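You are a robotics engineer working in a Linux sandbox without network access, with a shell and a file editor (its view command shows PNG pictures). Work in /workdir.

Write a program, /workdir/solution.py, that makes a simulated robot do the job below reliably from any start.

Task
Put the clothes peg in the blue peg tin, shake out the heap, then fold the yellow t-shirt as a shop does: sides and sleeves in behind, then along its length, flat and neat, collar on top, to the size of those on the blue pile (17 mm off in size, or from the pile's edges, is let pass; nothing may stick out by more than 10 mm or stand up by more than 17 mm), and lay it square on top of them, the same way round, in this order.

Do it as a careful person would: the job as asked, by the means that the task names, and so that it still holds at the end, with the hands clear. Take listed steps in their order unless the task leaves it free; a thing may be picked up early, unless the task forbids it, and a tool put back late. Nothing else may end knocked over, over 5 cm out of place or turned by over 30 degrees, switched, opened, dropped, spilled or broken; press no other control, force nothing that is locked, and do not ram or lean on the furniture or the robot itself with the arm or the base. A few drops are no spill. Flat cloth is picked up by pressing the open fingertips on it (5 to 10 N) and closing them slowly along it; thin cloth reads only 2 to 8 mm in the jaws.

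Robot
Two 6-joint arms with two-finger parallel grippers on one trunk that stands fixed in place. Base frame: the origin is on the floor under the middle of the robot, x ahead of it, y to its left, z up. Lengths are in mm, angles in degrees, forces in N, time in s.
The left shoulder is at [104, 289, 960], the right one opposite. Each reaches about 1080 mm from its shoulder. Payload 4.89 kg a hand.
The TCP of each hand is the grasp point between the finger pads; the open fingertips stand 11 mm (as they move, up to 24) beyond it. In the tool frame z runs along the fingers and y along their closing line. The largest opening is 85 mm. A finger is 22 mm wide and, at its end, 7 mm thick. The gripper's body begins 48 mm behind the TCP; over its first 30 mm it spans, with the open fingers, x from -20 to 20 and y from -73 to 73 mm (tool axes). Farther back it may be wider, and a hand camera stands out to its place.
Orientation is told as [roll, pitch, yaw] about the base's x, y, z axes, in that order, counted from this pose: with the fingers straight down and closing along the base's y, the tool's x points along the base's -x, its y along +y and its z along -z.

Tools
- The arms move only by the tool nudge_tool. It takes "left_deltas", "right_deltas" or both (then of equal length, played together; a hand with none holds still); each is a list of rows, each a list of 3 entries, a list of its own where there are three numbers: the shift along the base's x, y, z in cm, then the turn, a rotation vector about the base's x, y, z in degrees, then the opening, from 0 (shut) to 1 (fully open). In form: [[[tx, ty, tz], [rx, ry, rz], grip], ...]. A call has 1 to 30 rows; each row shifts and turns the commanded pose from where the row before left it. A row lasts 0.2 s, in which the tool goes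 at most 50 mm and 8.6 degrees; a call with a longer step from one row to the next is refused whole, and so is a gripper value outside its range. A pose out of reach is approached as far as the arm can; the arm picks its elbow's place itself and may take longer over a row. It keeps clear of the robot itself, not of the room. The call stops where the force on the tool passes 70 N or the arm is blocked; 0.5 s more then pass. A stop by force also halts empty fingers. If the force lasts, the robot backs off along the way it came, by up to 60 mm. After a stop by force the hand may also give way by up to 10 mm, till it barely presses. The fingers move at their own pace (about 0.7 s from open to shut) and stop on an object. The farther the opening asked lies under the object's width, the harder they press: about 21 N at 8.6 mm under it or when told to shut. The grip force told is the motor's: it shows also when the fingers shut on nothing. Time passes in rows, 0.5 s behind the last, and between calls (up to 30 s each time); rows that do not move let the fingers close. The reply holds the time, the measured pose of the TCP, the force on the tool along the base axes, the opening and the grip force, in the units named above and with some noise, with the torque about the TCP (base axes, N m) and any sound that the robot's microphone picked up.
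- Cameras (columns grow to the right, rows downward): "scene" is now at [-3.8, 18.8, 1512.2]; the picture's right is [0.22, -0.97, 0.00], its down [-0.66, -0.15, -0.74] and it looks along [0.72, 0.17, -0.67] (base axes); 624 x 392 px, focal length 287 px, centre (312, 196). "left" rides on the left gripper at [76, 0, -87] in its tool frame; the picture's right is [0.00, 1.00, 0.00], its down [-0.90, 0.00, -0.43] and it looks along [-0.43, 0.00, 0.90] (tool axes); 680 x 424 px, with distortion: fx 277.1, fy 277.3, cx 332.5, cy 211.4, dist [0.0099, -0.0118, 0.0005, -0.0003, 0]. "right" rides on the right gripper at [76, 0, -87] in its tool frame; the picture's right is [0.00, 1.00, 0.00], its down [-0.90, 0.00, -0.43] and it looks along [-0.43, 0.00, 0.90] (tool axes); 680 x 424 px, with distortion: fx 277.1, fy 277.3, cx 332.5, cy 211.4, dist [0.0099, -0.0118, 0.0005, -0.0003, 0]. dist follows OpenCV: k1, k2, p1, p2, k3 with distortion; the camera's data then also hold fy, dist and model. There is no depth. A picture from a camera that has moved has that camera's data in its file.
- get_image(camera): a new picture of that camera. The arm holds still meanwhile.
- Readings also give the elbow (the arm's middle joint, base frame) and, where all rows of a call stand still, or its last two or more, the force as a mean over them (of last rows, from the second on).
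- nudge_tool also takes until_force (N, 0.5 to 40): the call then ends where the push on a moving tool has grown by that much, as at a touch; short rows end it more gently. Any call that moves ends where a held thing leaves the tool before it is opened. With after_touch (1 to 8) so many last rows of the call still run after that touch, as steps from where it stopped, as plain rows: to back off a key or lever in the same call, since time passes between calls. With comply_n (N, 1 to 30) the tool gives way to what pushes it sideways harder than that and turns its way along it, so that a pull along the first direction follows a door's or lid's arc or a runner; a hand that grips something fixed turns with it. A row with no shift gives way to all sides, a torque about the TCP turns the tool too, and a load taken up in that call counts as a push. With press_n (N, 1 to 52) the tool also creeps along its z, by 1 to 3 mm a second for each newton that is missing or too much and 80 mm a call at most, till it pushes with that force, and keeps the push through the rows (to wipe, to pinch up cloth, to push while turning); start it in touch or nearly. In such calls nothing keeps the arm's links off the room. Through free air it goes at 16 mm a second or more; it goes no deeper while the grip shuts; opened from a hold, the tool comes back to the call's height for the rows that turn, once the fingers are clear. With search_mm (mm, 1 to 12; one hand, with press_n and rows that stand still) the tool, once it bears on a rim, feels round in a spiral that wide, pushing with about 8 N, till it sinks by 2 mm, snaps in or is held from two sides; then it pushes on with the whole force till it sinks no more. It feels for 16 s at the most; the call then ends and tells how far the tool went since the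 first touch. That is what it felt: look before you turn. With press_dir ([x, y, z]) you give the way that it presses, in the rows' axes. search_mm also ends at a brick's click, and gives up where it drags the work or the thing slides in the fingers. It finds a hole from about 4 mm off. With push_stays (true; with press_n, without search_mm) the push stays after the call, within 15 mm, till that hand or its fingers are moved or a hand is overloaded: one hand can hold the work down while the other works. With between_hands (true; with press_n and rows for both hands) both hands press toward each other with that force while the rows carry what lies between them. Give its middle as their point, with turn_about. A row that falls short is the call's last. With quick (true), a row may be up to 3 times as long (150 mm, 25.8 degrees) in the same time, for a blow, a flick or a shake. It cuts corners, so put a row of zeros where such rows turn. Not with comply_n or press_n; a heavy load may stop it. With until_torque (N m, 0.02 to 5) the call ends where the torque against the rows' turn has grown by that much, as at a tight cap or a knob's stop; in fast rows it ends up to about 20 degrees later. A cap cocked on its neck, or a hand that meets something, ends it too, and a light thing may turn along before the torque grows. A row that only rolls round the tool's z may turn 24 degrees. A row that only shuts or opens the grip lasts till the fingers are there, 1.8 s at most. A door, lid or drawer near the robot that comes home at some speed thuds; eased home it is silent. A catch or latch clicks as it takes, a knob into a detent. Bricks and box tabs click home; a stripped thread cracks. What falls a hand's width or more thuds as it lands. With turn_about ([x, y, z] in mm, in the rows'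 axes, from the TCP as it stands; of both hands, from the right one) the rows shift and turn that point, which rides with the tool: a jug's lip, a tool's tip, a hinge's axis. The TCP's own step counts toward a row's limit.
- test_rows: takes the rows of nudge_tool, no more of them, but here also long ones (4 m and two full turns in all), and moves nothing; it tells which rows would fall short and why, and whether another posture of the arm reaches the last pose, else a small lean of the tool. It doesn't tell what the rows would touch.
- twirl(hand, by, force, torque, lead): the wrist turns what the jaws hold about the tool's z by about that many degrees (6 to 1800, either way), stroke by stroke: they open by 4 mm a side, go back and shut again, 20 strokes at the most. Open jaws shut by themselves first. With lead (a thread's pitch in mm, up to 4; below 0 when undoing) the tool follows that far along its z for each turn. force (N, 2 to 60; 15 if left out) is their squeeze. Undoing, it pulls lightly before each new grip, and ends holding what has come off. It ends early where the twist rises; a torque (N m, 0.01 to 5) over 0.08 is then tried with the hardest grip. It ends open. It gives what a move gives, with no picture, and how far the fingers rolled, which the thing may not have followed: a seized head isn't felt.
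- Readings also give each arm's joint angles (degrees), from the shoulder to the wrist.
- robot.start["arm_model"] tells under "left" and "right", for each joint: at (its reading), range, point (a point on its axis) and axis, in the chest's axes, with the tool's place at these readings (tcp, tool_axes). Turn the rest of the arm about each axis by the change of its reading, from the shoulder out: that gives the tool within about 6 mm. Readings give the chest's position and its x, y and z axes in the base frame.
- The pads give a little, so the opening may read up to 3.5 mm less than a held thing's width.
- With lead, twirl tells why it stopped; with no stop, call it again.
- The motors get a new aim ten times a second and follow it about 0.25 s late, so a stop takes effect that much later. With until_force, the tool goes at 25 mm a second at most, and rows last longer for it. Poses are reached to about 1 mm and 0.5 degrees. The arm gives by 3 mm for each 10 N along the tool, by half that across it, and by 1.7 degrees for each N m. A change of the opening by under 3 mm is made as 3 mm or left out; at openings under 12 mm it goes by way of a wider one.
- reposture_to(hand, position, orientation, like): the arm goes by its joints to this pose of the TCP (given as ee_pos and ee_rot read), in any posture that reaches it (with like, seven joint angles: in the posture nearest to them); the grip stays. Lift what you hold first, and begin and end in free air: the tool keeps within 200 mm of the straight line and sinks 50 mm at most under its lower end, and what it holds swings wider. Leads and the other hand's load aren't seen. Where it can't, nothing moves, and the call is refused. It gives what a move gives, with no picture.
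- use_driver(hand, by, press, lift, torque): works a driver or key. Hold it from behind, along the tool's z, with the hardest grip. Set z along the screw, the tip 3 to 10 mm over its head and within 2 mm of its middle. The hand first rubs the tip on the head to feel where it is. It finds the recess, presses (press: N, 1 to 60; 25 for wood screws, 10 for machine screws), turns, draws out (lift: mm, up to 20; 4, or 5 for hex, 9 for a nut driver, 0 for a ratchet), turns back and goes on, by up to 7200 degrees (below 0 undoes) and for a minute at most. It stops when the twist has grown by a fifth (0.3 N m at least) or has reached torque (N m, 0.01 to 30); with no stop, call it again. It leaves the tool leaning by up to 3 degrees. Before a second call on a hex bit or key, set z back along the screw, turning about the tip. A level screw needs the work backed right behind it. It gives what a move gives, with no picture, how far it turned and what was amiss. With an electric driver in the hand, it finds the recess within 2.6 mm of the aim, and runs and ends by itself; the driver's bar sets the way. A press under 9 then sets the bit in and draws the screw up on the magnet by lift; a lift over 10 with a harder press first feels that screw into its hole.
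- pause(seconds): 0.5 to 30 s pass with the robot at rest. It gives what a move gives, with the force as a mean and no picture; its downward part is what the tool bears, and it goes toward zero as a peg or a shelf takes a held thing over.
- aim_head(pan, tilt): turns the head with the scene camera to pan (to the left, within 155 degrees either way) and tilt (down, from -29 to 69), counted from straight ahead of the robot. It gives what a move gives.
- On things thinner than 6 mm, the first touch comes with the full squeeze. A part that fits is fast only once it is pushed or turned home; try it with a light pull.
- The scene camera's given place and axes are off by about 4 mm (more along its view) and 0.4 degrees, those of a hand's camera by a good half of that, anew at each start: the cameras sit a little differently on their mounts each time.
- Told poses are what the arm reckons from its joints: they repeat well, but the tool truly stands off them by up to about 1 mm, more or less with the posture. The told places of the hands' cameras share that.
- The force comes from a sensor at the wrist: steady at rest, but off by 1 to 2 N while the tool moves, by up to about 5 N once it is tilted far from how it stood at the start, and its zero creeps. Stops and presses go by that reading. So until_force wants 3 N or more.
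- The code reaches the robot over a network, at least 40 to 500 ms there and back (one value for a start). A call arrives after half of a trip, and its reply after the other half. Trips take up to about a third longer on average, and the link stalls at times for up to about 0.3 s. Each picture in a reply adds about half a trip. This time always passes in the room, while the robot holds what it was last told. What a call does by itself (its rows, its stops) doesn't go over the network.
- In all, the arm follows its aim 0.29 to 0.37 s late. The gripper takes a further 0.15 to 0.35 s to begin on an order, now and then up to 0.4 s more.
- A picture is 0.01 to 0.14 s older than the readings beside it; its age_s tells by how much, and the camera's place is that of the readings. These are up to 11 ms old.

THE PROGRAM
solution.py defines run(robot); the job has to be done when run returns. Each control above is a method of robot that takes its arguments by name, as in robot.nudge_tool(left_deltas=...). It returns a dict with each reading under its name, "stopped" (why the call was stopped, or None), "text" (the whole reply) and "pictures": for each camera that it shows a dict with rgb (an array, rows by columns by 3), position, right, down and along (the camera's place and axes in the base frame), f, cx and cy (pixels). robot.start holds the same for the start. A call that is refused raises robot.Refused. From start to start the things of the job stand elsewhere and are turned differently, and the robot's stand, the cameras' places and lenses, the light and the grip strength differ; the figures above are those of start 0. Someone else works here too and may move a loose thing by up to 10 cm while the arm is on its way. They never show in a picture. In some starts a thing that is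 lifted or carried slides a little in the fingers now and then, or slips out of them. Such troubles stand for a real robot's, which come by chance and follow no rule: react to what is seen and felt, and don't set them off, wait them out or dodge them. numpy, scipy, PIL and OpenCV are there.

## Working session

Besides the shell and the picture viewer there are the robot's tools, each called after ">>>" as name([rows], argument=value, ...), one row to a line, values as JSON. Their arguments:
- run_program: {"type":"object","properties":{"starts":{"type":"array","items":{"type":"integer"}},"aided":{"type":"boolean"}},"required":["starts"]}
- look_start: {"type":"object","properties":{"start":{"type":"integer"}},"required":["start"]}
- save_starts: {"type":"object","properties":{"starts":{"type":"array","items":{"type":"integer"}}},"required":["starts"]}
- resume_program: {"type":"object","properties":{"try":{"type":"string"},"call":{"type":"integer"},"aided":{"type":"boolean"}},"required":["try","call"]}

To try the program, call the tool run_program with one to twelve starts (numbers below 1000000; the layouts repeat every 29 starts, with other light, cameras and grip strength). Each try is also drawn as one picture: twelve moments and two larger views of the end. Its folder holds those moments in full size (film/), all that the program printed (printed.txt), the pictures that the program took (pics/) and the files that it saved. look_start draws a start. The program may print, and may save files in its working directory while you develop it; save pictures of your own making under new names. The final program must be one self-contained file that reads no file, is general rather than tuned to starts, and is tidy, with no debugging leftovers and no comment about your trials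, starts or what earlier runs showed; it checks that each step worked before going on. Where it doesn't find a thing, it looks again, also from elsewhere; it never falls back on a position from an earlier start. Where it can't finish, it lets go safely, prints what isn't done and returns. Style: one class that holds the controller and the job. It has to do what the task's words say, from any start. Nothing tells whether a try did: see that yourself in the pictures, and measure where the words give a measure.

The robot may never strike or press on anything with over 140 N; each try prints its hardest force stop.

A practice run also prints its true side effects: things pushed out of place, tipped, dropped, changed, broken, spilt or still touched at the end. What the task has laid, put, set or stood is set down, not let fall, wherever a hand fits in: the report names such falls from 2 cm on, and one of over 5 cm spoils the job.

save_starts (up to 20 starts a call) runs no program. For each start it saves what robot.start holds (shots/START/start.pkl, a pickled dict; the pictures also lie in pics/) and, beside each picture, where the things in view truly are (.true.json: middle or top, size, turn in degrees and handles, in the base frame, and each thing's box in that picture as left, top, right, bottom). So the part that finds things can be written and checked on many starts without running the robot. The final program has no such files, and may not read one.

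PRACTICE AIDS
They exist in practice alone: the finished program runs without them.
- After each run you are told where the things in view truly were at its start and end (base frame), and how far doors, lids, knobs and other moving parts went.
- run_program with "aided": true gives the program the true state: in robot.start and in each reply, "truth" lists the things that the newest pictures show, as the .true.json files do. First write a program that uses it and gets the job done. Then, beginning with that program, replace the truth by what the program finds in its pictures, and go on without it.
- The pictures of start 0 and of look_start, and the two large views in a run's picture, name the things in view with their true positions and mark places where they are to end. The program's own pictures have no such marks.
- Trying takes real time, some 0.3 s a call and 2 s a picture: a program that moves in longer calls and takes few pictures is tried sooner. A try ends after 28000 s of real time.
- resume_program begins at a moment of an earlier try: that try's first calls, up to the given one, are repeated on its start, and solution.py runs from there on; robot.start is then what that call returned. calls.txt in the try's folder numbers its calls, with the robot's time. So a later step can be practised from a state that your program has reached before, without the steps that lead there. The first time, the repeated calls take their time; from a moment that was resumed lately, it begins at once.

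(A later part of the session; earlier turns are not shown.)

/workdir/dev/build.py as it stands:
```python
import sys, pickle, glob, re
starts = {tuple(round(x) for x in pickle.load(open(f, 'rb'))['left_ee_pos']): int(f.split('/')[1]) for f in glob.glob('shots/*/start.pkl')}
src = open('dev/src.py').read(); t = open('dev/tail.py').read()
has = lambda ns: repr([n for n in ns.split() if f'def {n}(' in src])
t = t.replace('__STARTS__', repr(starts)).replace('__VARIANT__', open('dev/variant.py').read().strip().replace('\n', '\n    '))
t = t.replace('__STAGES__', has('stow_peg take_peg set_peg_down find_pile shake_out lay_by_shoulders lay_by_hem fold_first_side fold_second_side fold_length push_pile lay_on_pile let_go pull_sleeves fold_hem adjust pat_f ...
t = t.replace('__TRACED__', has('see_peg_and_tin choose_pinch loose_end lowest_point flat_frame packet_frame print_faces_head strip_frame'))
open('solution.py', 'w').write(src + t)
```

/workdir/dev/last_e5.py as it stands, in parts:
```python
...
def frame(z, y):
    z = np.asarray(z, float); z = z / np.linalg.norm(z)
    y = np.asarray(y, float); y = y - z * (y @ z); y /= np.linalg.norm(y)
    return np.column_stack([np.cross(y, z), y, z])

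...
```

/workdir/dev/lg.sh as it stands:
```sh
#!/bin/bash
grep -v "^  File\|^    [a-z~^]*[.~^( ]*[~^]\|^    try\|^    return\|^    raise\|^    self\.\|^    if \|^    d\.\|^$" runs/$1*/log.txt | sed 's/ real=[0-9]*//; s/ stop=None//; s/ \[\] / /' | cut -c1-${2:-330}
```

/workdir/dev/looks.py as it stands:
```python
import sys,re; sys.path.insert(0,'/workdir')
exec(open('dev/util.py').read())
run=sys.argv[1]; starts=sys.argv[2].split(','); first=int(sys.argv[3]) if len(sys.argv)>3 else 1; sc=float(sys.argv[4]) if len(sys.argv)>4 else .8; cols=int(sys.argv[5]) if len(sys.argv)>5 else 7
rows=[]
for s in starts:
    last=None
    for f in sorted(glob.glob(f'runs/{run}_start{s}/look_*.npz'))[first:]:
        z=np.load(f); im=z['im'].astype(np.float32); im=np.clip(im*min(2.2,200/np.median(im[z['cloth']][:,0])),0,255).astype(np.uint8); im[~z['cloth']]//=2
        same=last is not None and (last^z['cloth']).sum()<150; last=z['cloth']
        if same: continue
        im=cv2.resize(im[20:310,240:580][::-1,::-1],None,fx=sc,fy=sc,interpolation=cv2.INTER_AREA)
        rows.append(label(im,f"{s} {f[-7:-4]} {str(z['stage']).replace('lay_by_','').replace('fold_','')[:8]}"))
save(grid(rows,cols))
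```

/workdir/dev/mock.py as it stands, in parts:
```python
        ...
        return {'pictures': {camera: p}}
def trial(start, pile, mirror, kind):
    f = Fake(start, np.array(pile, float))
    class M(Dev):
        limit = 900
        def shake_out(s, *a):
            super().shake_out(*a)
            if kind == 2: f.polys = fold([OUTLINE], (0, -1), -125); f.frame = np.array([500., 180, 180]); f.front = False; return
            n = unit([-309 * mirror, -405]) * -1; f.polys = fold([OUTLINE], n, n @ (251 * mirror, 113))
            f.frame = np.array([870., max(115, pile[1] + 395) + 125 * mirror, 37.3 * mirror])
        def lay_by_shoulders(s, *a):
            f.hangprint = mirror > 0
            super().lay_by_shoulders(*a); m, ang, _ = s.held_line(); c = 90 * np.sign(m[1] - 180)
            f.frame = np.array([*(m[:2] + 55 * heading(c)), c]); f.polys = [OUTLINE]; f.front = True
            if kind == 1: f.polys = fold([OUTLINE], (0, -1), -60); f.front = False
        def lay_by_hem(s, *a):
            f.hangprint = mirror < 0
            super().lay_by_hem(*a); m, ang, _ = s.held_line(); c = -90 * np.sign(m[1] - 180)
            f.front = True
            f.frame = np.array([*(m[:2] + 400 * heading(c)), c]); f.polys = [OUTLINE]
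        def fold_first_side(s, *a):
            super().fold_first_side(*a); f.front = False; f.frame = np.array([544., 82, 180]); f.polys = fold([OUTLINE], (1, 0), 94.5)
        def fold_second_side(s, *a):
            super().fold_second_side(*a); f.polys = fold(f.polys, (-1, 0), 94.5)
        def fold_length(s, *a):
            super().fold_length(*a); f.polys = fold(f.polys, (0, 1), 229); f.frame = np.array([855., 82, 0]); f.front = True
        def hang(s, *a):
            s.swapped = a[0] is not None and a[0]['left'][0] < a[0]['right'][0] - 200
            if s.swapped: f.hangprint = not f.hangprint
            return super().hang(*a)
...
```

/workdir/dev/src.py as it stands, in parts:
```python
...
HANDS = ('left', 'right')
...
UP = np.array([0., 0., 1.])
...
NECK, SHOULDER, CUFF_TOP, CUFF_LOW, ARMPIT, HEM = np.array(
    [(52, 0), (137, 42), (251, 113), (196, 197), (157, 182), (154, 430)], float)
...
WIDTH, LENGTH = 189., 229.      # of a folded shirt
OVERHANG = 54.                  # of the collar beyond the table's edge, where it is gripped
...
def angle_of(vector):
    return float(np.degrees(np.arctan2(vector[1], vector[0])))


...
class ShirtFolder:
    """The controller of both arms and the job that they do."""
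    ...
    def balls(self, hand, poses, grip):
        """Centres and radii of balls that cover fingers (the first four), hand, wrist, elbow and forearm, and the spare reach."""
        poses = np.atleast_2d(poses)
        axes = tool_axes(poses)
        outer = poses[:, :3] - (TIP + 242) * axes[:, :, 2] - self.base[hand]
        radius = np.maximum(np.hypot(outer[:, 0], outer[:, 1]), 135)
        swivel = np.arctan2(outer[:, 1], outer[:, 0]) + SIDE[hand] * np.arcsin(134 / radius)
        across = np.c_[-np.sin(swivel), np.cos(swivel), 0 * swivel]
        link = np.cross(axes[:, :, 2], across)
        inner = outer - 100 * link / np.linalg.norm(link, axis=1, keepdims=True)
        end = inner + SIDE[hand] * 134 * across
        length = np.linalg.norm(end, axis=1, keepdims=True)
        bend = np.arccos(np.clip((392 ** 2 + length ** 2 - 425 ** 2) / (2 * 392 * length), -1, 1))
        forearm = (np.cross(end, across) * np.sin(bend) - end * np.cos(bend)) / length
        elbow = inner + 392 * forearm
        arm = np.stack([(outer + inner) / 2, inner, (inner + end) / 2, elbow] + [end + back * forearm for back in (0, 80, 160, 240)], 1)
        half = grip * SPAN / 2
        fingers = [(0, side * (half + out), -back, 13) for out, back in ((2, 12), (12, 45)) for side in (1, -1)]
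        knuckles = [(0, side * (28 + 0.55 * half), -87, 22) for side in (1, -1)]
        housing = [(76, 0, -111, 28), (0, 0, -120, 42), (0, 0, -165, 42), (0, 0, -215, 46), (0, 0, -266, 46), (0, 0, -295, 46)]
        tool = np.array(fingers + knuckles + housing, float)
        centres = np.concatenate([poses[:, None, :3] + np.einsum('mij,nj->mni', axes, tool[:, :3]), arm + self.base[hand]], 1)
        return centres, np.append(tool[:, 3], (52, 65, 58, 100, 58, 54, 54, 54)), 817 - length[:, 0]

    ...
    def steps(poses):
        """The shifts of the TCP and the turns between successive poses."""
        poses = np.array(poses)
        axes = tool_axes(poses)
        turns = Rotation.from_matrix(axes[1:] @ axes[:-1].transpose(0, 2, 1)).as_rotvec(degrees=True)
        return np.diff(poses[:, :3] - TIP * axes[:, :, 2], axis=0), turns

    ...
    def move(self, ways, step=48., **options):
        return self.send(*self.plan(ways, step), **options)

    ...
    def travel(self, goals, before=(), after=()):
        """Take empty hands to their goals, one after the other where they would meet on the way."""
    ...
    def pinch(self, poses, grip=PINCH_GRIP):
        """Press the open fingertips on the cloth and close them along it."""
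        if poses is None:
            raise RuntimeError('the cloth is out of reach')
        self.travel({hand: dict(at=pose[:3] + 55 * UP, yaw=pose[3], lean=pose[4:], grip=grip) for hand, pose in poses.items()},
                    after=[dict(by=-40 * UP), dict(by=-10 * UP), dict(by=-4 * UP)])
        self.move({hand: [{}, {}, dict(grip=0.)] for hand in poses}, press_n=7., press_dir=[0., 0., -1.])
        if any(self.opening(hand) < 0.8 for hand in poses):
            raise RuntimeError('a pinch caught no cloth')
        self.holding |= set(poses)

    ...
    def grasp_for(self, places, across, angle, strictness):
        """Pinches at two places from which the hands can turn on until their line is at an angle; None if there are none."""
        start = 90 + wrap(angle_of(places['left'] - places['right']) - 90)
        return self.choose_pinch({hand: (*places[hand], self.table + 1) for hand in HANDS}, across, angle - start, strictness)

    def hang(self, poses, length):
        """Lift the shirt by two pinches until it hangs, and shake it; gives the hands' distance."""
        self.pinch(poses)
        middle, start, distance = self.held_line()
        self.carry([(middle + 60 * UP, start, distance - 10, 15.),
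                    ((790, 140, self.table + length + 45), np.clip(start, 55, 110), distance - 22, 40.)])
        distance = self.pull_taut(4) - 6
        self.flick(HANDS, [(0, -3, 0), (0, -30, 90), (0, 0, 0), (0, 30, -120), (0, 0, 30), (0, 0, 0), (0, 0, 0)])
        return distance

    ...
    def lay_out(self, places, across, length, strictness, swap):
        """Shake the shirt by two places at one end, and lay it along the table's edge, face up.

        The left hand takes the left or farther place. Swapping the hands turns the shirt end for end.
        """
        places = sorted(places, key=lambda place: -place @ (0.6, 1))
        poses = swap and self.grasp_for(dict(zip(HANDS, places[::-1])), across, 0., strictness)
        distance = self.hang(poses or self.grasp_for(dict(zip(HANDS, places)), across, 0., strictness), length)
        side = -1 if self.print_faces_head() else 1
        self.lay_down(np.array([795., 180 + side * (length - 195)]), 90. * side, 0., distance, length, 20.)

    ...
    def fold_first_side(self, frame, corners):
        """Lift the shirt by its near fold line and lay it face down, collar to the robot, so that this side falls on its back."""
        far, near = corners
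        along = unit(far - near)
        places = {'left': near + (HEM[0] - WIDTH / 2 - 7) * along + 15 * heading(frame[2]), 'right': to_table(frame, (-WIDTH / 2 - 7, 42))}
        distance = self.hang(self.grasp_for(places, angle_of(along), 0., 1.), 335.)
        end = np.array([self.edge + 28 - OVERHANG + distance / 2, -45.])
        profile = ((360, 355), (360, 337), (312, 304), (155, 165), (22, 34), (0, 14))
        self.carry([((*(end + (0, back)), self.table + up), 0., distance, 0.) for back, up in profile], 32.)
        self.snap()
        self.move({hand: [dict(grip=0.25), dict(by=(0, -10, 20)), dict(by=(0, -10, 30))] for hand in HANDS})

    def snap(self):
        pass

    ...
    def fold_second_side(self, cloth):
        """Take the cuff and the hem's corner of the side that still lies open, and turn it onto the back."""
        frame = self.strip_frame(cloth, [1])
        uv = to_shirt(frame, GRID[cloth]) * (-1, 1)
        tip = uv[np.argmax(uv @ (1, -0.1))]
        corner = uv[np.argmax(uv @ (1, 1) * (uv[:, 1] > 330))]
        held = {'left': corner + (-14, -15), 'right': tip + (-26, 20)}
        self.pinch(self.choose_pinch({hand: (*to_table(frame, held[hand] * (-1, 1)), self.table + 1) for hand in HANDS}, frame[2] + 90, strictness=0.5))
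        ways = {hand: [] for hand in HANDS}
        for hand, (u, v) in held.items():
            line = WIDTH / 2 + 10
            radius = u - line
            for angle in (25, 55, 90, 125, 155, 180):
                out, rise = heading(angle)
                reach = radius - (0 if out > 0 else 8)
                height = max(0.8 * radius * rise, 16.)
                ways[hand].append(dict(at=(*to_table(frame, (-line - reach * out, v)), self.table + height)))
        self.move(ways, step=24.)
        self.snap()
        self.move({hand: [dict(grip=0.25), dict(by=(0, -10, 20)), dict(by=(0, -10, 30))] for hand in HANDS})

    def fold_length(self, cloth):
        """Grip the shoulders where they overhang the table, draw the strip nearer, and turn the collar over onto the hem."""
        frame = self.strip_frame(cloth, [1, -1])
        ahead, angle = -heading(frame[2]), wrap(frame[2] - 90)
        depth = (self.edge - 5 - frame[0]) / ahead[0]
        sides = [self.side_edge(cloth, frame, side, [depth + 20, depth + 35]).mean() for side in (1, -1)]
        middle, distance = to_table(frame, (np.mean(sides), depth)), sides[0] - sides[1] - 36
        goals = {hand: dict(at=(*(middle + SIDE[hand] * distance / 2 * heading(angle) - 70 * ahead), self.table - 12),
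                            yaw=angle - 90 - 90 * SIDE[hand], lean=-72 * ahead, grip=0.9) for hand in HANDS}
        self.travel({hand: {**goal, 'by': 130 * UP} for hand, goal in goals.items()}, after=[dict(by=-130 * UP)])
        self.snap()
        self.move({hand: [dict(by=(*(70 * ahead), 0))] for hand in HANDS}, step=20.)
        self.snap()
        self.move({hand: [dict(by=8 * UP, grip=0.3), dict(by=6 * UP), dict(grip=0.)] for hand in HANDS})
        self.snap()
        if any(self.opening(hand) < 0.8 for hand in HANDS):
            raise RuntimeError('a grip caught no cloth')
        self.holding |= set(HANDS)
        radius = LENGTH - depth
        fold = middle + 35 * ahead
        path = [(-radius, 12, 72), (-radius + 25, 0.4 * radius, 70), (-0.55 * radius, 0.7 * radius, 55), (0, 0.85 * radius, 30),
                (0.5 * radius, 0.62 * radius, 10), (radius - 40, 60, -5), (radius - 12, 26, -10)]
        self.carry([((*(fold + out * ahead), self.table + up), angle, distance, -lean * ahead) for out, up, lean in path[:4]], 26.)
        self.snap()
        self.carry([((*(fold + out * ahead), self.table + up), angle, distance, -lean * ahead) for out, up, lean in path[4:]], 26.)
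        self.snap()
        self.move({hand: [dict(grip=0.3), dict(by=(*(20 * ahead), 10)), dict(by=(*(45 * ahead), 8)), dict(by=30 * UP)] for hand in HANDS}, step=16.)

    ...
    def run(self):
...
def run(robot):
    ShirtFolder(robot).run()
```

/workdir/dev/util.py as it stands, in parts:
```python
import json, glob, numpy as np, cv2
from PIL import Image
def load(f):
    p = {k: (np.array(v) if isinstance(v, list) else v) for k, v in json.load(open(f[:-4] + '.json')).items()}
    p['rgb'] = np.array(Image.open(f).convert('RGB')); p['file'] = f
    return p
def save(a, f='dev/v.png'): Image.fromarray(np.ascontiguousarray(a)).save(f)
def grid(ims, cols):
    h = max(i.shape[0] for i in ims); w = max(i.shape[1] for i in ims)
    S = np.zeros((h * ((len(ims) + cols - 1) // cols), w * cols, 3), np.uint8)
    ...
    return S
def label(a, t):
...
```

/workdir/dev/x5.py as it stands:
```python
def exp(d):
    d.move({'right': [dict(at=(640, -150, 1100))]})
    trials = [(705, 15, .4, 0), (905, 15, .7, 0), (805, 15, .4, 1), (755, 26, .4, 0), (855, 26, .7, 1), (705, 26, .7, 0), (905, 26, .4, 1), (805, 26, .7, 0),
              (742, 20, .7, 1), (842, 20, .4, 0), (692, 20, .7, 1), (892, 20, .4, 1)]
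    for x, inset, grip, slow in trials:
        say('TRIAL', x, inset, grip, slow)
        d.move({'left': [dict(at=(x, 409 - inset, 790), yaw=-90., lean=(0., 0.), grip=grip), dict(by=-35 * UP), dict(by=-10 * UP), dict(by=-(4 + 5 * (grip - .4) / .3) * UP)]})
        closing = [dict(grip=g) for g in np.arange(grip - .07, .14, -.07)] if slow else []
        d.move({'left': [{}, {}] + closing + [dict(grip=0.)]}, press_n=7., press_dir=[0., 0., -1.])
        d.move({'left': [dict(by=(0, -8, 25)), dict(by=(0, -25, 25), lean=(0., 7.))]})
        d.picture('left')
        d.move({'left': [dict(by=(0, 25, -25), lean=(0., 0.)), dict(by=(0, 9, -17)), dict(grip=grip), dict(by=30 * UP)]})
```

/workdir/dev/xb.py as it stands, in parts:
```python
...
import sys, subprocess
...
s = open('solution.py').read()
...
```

View /workdir/dev/v.png

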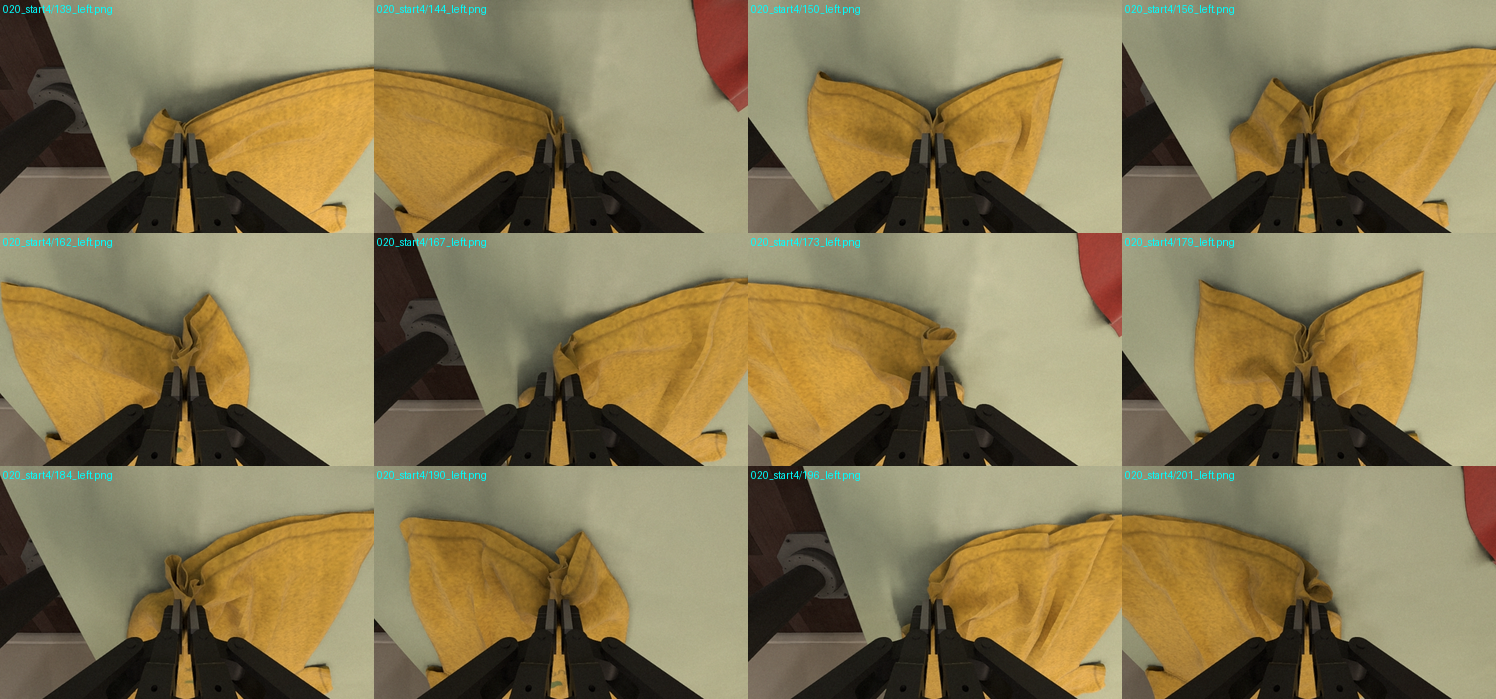

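```bash
cd /workdir
python - <<'EOF'
s = open('dev/src.py').read()
s = s.replace("""        link = np.cross(axes[:, :, 2], across)
        inner = outer - 100 * link / np.linalg.norm(link, axis=1, keepdims=True)
""", """        link = np.cross(axes[:, :, 2], across)
        link /= np.linalg.norm(link, axis=1, keepdims=True)
        inner = outer - 100 * link
""")
s = s.replace("""        elbow = inner + 392 * forearm
""", """        elbow = inner + 392 * forearm
        wrist = (np.degrees(np.arctan2((np.cross(forearm, link) * across).sum(1), (forearm * link).sum(1))) + 40) % 360 - 40
""").replace("817 - length[:, 0]", "np.minimum(817 - length[:, 0], 4 * wrist)")
s = s.replace("""    def hang(self, poses, length):
        \"\"\"Lift the shirt by two pinches until it hangs, and shake it; gives the hands' distance.\"\"\"
        self.pinch(poses)
""", """    def hang(self, length):
        \"\"\"Lift the shirt by both hands' pinches until it hangs, and shake it; gives the hands' distance.\"\"\"
""").replace("distance - 22, 40.)])", "distance - 22, length / 10)])")
s = s.replace("""        distance = self.hang(poses or self.grasp_for(dict(zip(HANDS, places)), across, 0., strictness), length)
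""", """        self.pinch(poses or self.grasp_for(dict(zip(HANDS, places)), across, 0., strictness))
        distance = self.hang(length)
""")
s = s.replace("""        distance = self.hang(self.grasp_for(places, angle_of(along), 0., 1.), 335.)
""", """        self.pinch(self.grasp_for(places, angle_of(along), 0., 1.), 0.52)
        distance = self.hang(335.)
""").replace("(HEM[0] - WIDTH / 2 - 7) * along + 15 * heading", "(HEM[0] - WIDTH / 2 - 3) * along + 20 * heading").replace("(-WIDTH / 2 - 7, 42)", "(-WIDTH / 2 - 3, 44)")
s = s.replace("self.edge + 28 - OVERHANG", "self.edge + 34 - OVERHANG")
s = s.replace("dict(by=-10 * UP), dict(by=-4 * UP)])", "dict(by=-10 * UP), dict(by=(2.6 - 16 * grip) * UP)])")
s = s.replace("""                height = max(0.8 * radius * rise, 16.)""", """                height = max(0.8 * radius * rise, 15. if hand == 'left' else 24.)""")
s = s.replace("""        self.move(ways, step=24.)
        self.snap()
        self.move({hand: [dict(grip=0.25), dict(by=(0, -10, 20)), dict(by=(0, -10, 30))] for hand in HANDS})
""", """        self.move(ways, step=24.)
        self.snap()
        self.move({hand: [dict(grip=0.25), dict(by=(0, -15, 2)), dict(by=(0, -20, 4)), dict(by=(0, -10, 30))] for hand in HANDS})
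""")
s = s.replace("[(-radius, 12, 72), (-radius + 25, 0.4 * radius, 70), (-0.55 * radius, 0.7 * radius, 55), (0, 0.85 * radius, 30),", "[(-radius, 20, 55), (-radius + 25, 0.4 * radius, 55), (-0.55 * radius, 0.7 * radius, 45), (0, 0.85 * radius, 25),")
s = s.replace("depth = (self.edge - 5 - frame[0])", "depth = (self.edge - 8 - frame[0])").replace("dict(by=8 * UP, grip=0.3), dict(by=6 * UP), dict(grip=0.)]", "dict(by=10 * UP, grip=0.3), dict(by=7 * UP), dict(grip=0.)]")
open('dev/src.py', 'w').write(s)
m = open('dev/mock.py').read()
m = m.replace("""            s.swapped = a[0] is not None and a[0]['left'][0] < a[0]['right'][0] - 200""", """            s.swapped = s.pose['left'][0] < s.pose['right'][0] - 200""")
open('dev/mock.py', 'w').write(m)
EOF
cat > dev/t13.py <<'EOF'
import pickle, numpy as np, sys
s = pickle.load(open('shots/4/start.pkl','rb'))
sys.path.insert(0,'dev')
from src import *
class R: start = s
F = ShirtFolder(R)
for h,p in (('left',[530,124,864,-90,-88,0]),('right',[524,-32,860,90,-88,0]),('left',[491,121,747,-90,-72,0]),('right',[495,-38,751,90,-72,0]),('left',[520,121,728,-90,-72,0]),('left',[800,121,900,0,0,0]),('right',[800,-121,900,0,30,0])):
    print(h, p, F.balls(h, np.array(p,float), 0)[2])
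EOF
python dev/t13.py;  python dev/xb.py x3; python dev/mock.py 2>&1 | grep -v Warn
```

```text
left [530, 124, 864, -90, -88, 0] [-16.20044586]
right [524, -32, 860, 90, -88, 0] [31.40579496]
left [491, 121, 747, -90, -72, 0] [20.88596505]
right [495, -38, 751, 90, -72, 0] [83.26879602]
left [520, 121, 728, -90, -72, 0] [25.58049757]
left [800, 121, 900, 0, 0, 0] [100.08798149]
right [800, -121, 900, 0, 30, 0] [-37.58332148]
  cv2.fillPoly(im, [np.round(np.c_[project(p, P)] * 16).astype(np.int32)], c, shift=4)
FAILED lay_on_pile ValueError('a place is out of reach')
0 sim 185 calls 100 cpu 2.6
1 sim 255 calls 136 cpu 3.6
2 sim 228 calls 120 cpu 3.2
3 sim 222 calls 120 cpu 3.0
```

>>> resume_program(try="016_start4", call=102, aided=true)

```text
start 4: the program ran to its end; ended at 345 s after 43 calls; force stops 0; side effects: cook tee is still touched; picture: runs/021_start4/film.png
truly, at the start (base frame, mm): clothes peg middle [878.0, 439.0, 745.0], turned -75.0 degrees; peg tin top [920.0, 540.0, 744.0], turned -90.0 degrees; yellow t-shirt middle [813.0, 54.0, 772.0], its own corners (two of the hem, then the upper outer ends) [[734.0, 50.0, 741.0], [806.0, 59.0, 741.0], [862.0, -44.0, 741.0], [758.0, 131.0, 741.0]], the middle of its top edge [897.0, 32.0, 745.0], 20% lying open; folded blue t-shirt middle [768.0, -245.0, 771.0], turned -65.0 degrees; folded blue t-shirt middle [775.0, -239.0, 750.0], turned -67.0 degrees
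truly, at the end (base frame, mm): yellow t-shirt middle [650.0, 36.0, 746.0], its own corners (two of the hem, then the upper outer ends) [[876.0, 88.0, 762.0], [869.0, 18.0, 754.0], [530.0, 91.0, 743.0], [546.0, 23.0, 762.0]], the middle of its top edge [458.0, 38.0, 753.0], 50% lying open; folded blue t-shirt middle [775.0, -239.0, 750.0], turned -67.0 degrees; folded blue t-shirt middle [768.0, -245.0, 771.0], turned -65.0 degrees
FAILED fold_length ValueError('a move was cut short: out of reach')
```

```bash
cd /workdir; dev/lg.sh 021 300 | grep -v "rows=\[1, 1\]" | tail -n +5; ls runs/021_start4/pics/*.png | xargs -n1 basename | tr '\n' ' '; python dev/looks.py 021 4 1 1.5 3
```

```text
    choose_pinch -> {'left': [706.8, 389.0, 741.0, 90.1, -0.0, 0.0], 'right': [703.0, 17.2, 741.0, 90.1, -0.0, 0.0]}
n=5 t=272.4 rows=[15, 15] L [707.0, 389.3, 764.4] F[0.0, 0.8, 1.7] o=45.1 R [703.4, 17.5, 764.5] F[0.7, -0.3, 0.6] o=44.7 
n=6 t=278.7 rows=[3, 3] ['press_n', 'press_dir'] L [707.4, 389.5, 766.0] F[1.4, 1.2, 6.6] o=4.0 R [704.0, 18.1, 766.2] F[-0.3, 0.1, 6.9] o=4.0 
n=7 t=281.8 rows=[10, 10] L [777.6, 316.6, 1138.7] F[-0.7, 0.5, 1.3] o=3.6 R [775.7, -42.1, 1137.1] F[-0.6, 0.0, -1.3] o=3.6 
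n=11 t=288.4 rows=[7, 7] ['quick'] L [778.2, 331.2, 1139.0] F[-0.4, 0.4, 1.3] o=3.6 R [775.9, -56.5, 1136.7] F[-0.1, 0.5, -1.1] o=3.6 
n=12 t=295.6 rows=[30, 30] L [950.8, 178.2, 987.8] F[-0.8, 0.8, 0.5] o=3.6 R [577.7, 175.5, 986.8] F[0.3, 0.1, -0.7] o=3.6 
n=13 t=299.9 rows=[13, 13] L [946.7, -41.8, 774.8] F[-1.7, 0.6, 1.9] o=3.6 R [577.8, -45.8, 775.9] F[0.6, 0.1, -0.3] o=3.6 
    TRUTH 15 {'camera': 'left'} {'corners': [[547.0, -39.0, 741.0], [975.0, -48.0, 752.0], [981.0, 175.0, 751.0], [643.0, 267.0, 743.0]], 'top_z': 770.0, 'own_corners': [[983.0, 170.0, 742.0], [971.0, 6.0, 754.0], [631.0, 83.0, 756.0], [643.0, 267.0, 743.0]], 'lies_open': 0.71, 'neck': [558.0, 30.0,
n=17 t=303.5 rows=[3, 3] L [945.4, -61.1, 823.8] F[-1.1, -0.1, 1.4] o=21.6 R [577.1, -66.2, 826.3] F[0.1, 0.9, -0.2] o=21.6 
n=18 t=307.5 rows=[11, 11] L [777.2, 220.4, 1092.9] F[-0.5, 0.3, -0.4] o=84.8 R [676.8, -1.4, 1091.3] F[0.0, -0.2, -0.8] o=85.3 
    TRUTH 19 {'camera': 'left'} {'corners': [[557.0, -55.0, 747.0], [977.0, -56.0, 749.0], [981.0, 175.0, 751.0], [643.0, 266.0, 743.0]], 'top_z': 763.0, 'own_corners': [[983.0, 170.0, 742.0], [970.0, 10.0, 754.0], [632.0, 83.0, 756.0], [643.0, 266.0, 743.0]], 'lies_open': 0.73, 'neck': [564.0, 29.0
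== fold_second_side ['#'] {}
    strip_frame -> [553.5, 30.9, 180.3]
    choose_pinch -> {'left': [977.0, 164.0, 745.2, 0.3, -28.0, -0.2], 'right': [682.1, 248.3, 744.7, 15.3, -23.1, -6.3]}
n=21 t=311.6 rows=[11, 11] L [965.1, 164.3, 767.3] F[-1.1, -0.3, 3.2] o=34.4 R [672.2, 244.2, 767.5] F[-1.2, -0.5, 3.1] o=33.6 
n=22 t=314.3 rows=[3, 3] ['press_n', 'press_dir'] L [964.9, 163.9, 767.8] F[-1.2, -1.8, 7.7] o=2.7 R [672.5, 243.8, 768.1] F[1.0, -0.2, 6.6] o=2.1 
n=23 t=318.2 rows=[15, 15] L [958.2, 119.9, 774.6] F[-1.3, 0.9, 2.3] o=2.7 R [665.4, 31.6, 783.1] F[-0.9, -0.1, -0.3] o=2.1 
    TRUTH 25 {'camera': 'left'} {'corners': [[591.0, 137.0, 745.0], [562.0, -47.0, 748.0], [980.0, -41.0, 747.0], [977.0, 121.0, 748.0]], 'top_z': 777.0, 'own_corners': [[977.0, 121.0, 748.0], [969.0, 29.0, 754.0], [633.0, 93.0, 752.0], [664.0, 48.0, 768.0]], 'lies_open': 0.51, 'neck': [566.0, 37.0,
n=27 t=321.8 rows=[4, 4] L [958.4, 75.3, 809.9] F[-0.1, 0.3, 1.1] o=21.6 R [665.4, -13.4, 818.8] F[-0.6, -0.2, -1.1] o=21.2 
n=28 t=324.5 rows=[9, 9] L [777.5, 220.6, 1092.1] F[-0.2, 0.3, 0.3] o=85.3 R [676.8, -0.1, 1090.9] F[0.0, -0.3, -1.2] o=85.3 
    TRUTH 29 {'camera': 'left'} {'corners': [[590.0, 138.0, 743.0], [562.0, -47.0, 748.0], [979.0, -43.0, 746.0], [973.0, 113.0, 756.0]], 'top_z': 775.0, 'own_corners': [[976.0, 94.0, 762.0], [970.0, 28.0, 754.0], [632.0, 94.0, 751.0], [653.0, 30.0, 775.0]], 'lies_open': 0.51, 'neck': [566.0, 37.0, 
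== fold_length ['#'] {}
    strip_frame -> [554.7, 35.8, 180.8]
n=31 t=330.0 rows=[18, 18] L [496.5, 121.4, 735.8] F[-1.3, 0.5, 3.2] o=77.3 R [500.1, -39.9, 736.5] F[-1.2, -1.1, -1.4] o=76.4 
n=35 t=333.3 rows=[4, 4] L [567.2, 122.2, 735.9] F[-1.5, 0.5, 3.5] o=77.3 R [569.6, -39.4, 735.8] F[-1.1, -0.9, -1.4] o=76.4 
n=39 t=341.3 rows=[3, 3] L [566.8, 122.2, 753.1] F[-1.1, 0.4, 4.9] o=3.6 R [570.0, -39.4, 755.5] F[1.0, -0.6, 3.0] o=3.6 
    TRUTH 41 {'camera': 'left'} {'corners': [[588.0, 132.0, 743.0], [568.0, -57.0, 758.0], [978.0, -46.0, 747.0], [973.0, 113.0, 755.0]], 'top_z': 775.0, 'own_corners': [[976.0, 94.0, 762.0], [969.0, 24.0, 754.0], [629.0, 93.0, 751.0], [651.0, 29.0, 775.0]], 'lies_open': 0.51, 'neck': [559.0, 38.0, 
n=43 t=344.6 rows=[19, 19] L [471.7, 118.6, 764.4] F[-1.8, 0.0, 3.3] o=3.1 R [469.5, -40.6, 764.0] F[-0.7, -0.8, -1.8] o=3.6 left hand out of reach, approached as far as the arm can: row 5 (row 5: the arm would meet the robot's body; short by 17.0 mm and 1.0 degrees) | right hand out of reach, appro
    LAG left 201
    LAG right 205
   ERROR fold_length a move was cut short: out of reach
Traceback (most recent call last):
RuntimeError: a move was cut short: out of reach
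During handling of the above exception, another exception occurred:
Traceback (most recent call last):
ValueError: a move was cut short: out of reach
136_left.png 137_right.png 149_scene.png 150_left.png 151_right.png 154_left.png 155_right.png 160_scene.png 161_left.png 162_right.png 165_left.png 166_right.png 168_scene.png 169_left.png 170_right.png 172_scene.png 173_left.png 174_right.png 176_scene.png 177_left.png 178_right.png 
```

View /workdir/dev/v.png

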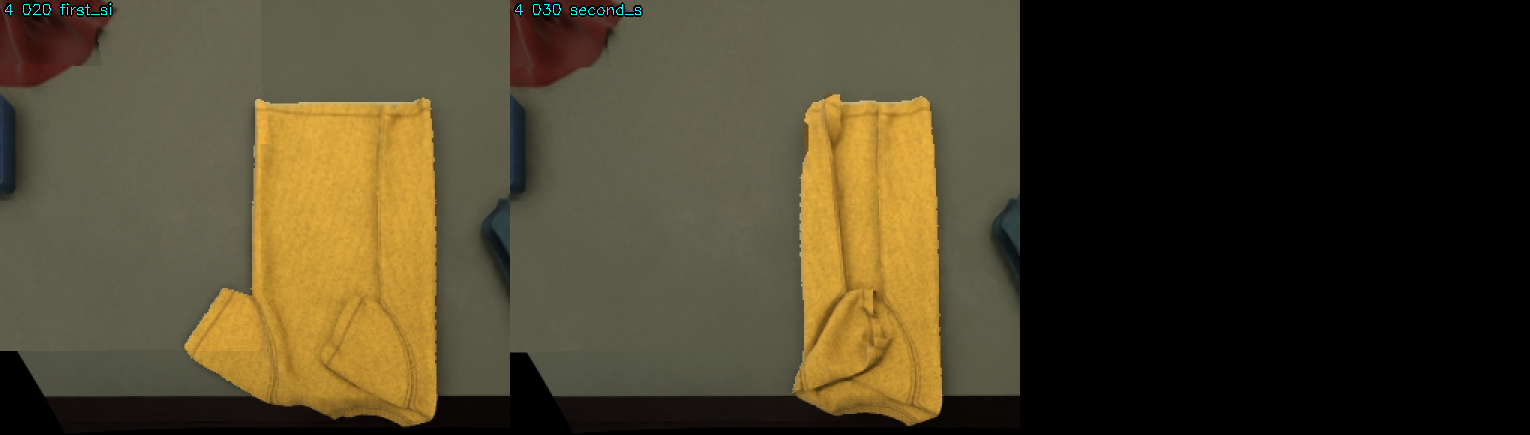

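```bash
cd /workdir; python - <<'EOF'
s = open('dev/src.py').read()
s = s.replace("[(-radius, 20, 55), (-radius + 25, 0.4 * radius, 55), (-0.55 * radius, 0.7 * radius, 45), (0, 0.85 * radius, 25),", "[(-90, 25, 55), (-radius + 35, 60, 40), (-0.55 * radius, 0.7 * radius, 38), (0, 0.85 * radius, 25),")
s = s.replace("fold = middle + 35 * ahead", "fold = middle + 45 * ahead")
open('dev/src.py', 'w').write(s)
m = open('dev/mock.py').read()
if 'SEGS' not in m:
    m = m.replace("        limit = 900\n", """        limit = 900
        def send(s, poses, grips, **k):
            n = len(next(iter(poses.values())))
            SEGS.append((s.stage, {h: np.round(poses[h] if h in poses else np.tile(s.pose[h], (n, 1)), 1).tolist() for h in HANDS}, {h: max(grips.get(h, [s.grip[h]])) for h in HANDS}))
            return super().send(poses, grips, **k)
""").replace("def trial(", "SEGS = []\ndef trial(")
    m += "    pickle.dump(SEGS, open('/tmp/m/segs.pkl', 'wb'))\n"
    open('dev/mock.py', 'w').write(m)
EOF
cat > dev/dry.py <<'EOF'
# python dev/dry.py stage1,stage2 : test_rows over the mock's recorded paths (run on any start)
import pickle, sys, subprocess
segs = pickle.load(open('/tmp/m/segs.pkl', 'rb')); seen = set(); keep = []
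for s in segs:
    if s[0] in sys.argv[1].split(',') and repr(s) not in seen and len(s[1]['left']) > 3: seen.add(repr(s)); keep.append(s)
print(len(keep), 'segments')
open('dev/xdry.py', 'w').write('SEGS = ' + repr(keep) + '''
def exp(d):
    R = d.robot._r; bad = 0
    d.travel({'left': dict(at=(700, 300, 950), yaw=0., lean=(0., 0.), grip=.3), 'right': dict(at=(700, -150, 950), yaw=0., lean=(0., 0.), grip=.3)})
    for stage, P, G in SEGS:
        for a in range(0, len(P['left']), 27):
            rows = {}
            for h in HANDS:
                seg = np.array(P[h][a:a + 28])
                sh, tu = d.steps(np.vstack([d.pose[h], (d.pose[h] + seg[0]) / 2, seg]))
                rows[h + '_deltas'] = [[(s / 10).tolist(), t.tolist(), float(G[h])] for s, t in zip(sh, tu)]
            try: t = R.test_rows(**rows)['text']
            except R.Refused as e: t = 'refused ' + str(e)
            if 'every row' not in t:
                bad += 1; m = re.search(r'\\(row (\\d+)', t); i = min(len(P['left']) - 1, a + max(0, int(m[1]) - 2)) if m else 0
                print(stage, t[:170].replace('\\n', ' '), P['left'][i], P['right'][i])
    print('bad', bad)
''')
subprocess.run([sys.executable, 'dev/xb.py', 'xdry'])
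EOF
python dev/xb.py x3; python dev/mock.py 2>&1 | grep -v Warn; python dev/dry.py fold_first_side,fold_second_side,fold_length,lay_on_pile
```

```text
  cv2.fillPoly(im, [np.round(np.c_[project(p, P)] * 16).astype(np.int32)], c, shift=4)
FAILED lay_on_pile ValueError('a place is out of reach')
0 sim 184 calls 100 cpu 2.6
1 sim 254 calls 136 cpu 3.8
2 sim 228 calls 120 cpu 3.4
3 sim 221 calls 120 cpu 3.4
101 segments
```

>>> run_program(starts=[4], aided=true)

```text
start 4: the program ran to its end; ended at 34 s after 106 calls; force stops 0; side effects: none; picture: runs/022_start4/film.png
truly, at the start (base frame, mm): clothes peg middle [878.0, 439.0, 745.0], turned -75.0 degrees; peg tin top [920.0, 540.0, 744.0], turned -90.0 degrees; yellow t-shirt middle [813.0, 54.0, 772.0], its own corners (two of the hem, then the upper outer ends) [[734.0, 50.0, 741.0], [806.0, 59.0, 741.0], [862.0, -44.0, 741.0], [758.0, 131.0, 741.0]], the middle of its top edge [897.0, 32.0, 745.0], 20% lying open; folded blue t-shirt middle [768.0, -245.0, 771.0], turned -65.0 degrees; folded blue t-shirt middle [775.0, -239.0, 750.0], turned -67.0 degrees
truly, at the end (base frame, mm): clothes peg middle [878.0, 439.0, 745.0], turned -75.0 degrees; peg tin top [920.0, 540.0, 744.0], turned -90.0 degrees; yellow t-shirt middle [813.0, 54.0, 772.0], its own corners (two of the hem, then the upper outer ends) [[734.0, 50.0, 741.0], [806.0, 59.0, 741.0], [862.0, -44.0, 741.0], [758.0, 131.0, 741.0]], the middle of its top edge [897.0, 32.0, 745.0], 20% lying open; folded blue t-shirt middle [768.0, -245.0, 771.0], turned -65.0 degrees; folded blue t-shirt middle [775.0, -239.0, 750.0], turned -67.0 degrees; blue peg tin middle [920.0, 540.0, 755.0], turned -90.0 degrees
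bad 0
```

```bash
cd /workdir; python - <<'EOF'
s = open('dev/src.py').read()
s = s.replace("(HEM[0] - WIDTH / 2 - 3) * along + 20 * heading", "(HEM[0] - WIDTH / 2 - 13) * along + 20 * heading").replace("(-WIDTH / 2 - 3, 44)", "(-WIDTH / 2 - 13, 50)")
s = s.replace("self.edge + 34 - OVERHANG", "self.edge + 38 - OVERHANG")
s = s.replace("reach = radius - (0 if out > 0 else 8)", "reach = radius - (0 if out > 0 else 16)")
s = s.replace("dict(by=(0, -15, 2)), dict(by=(0, -20, 4)), dict(by=(0, -10, 30))]", "dict(by=(0, -12, 4)), dict(by=(0, -14, 8)), dict(by=(0, -10, 30))]")
open('dev/src.py', 'w').write(s)
EOF
python dev/xb.py x3
```

```text
(no output)
```

>>> resume_program(try="016_start4", call=102, aided=true)

```text
start 4: the program ran to its end; ended at 386 s after 75 calls; force stops 0; side effects: none; picture: runs/023_start4/film.png
truly, at the start (base frame, mm): clothes peg middle [878.0, 439.0, 745.0], turned -75.0 degrees; peg tin top [920.0, 540.0, 744.0], turned -90.0 degrees; yellow t-shirt middle [813.0, 54.0, 772.0], its own corners (two of the hem, then the upper outer ends) [[734.0, 50.0, 741.0], [806.0, 59.0, 741.0], [862.0, -44.0, 741.0], [758.0, 131.0, 741.0]], the middle of its top edge [897.0, 32.0, 745.0], 20% lying open; folded blue t-shirt middle [768.0, -245.0, 771.0], turned -65.0 degrees; folded blue t-shirt middle [775.0, -239.0, 750.0], turned -67.0 degrees
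truly, at the end (base frame, mm): clothes peg middle [917.0, 542.0, 749.0], turned -90.0 degrees; peg tin top [920.0, 540.0, 744.0], turned -90.0 degrees; yellow t-shirt middle [763.0, -248.0, 793.0], its own corners (two of the hem, then the upper outer ends) [[840.0, -154.0, 792.0], [873.0, -241.0, 795.0], [764.0, -205.0, 793.0], [770.0, -249.0, 786.0]], the middle of its top edge [858.0, -207.0, 788.0], 29% lying open; folded blue t-shirt middle [768.0, -245.0, 771.0], turned -65.0 degrees; folded blue t-shirt middle [775.0, -239.0, 750.0], turned -67.0 degrees
```

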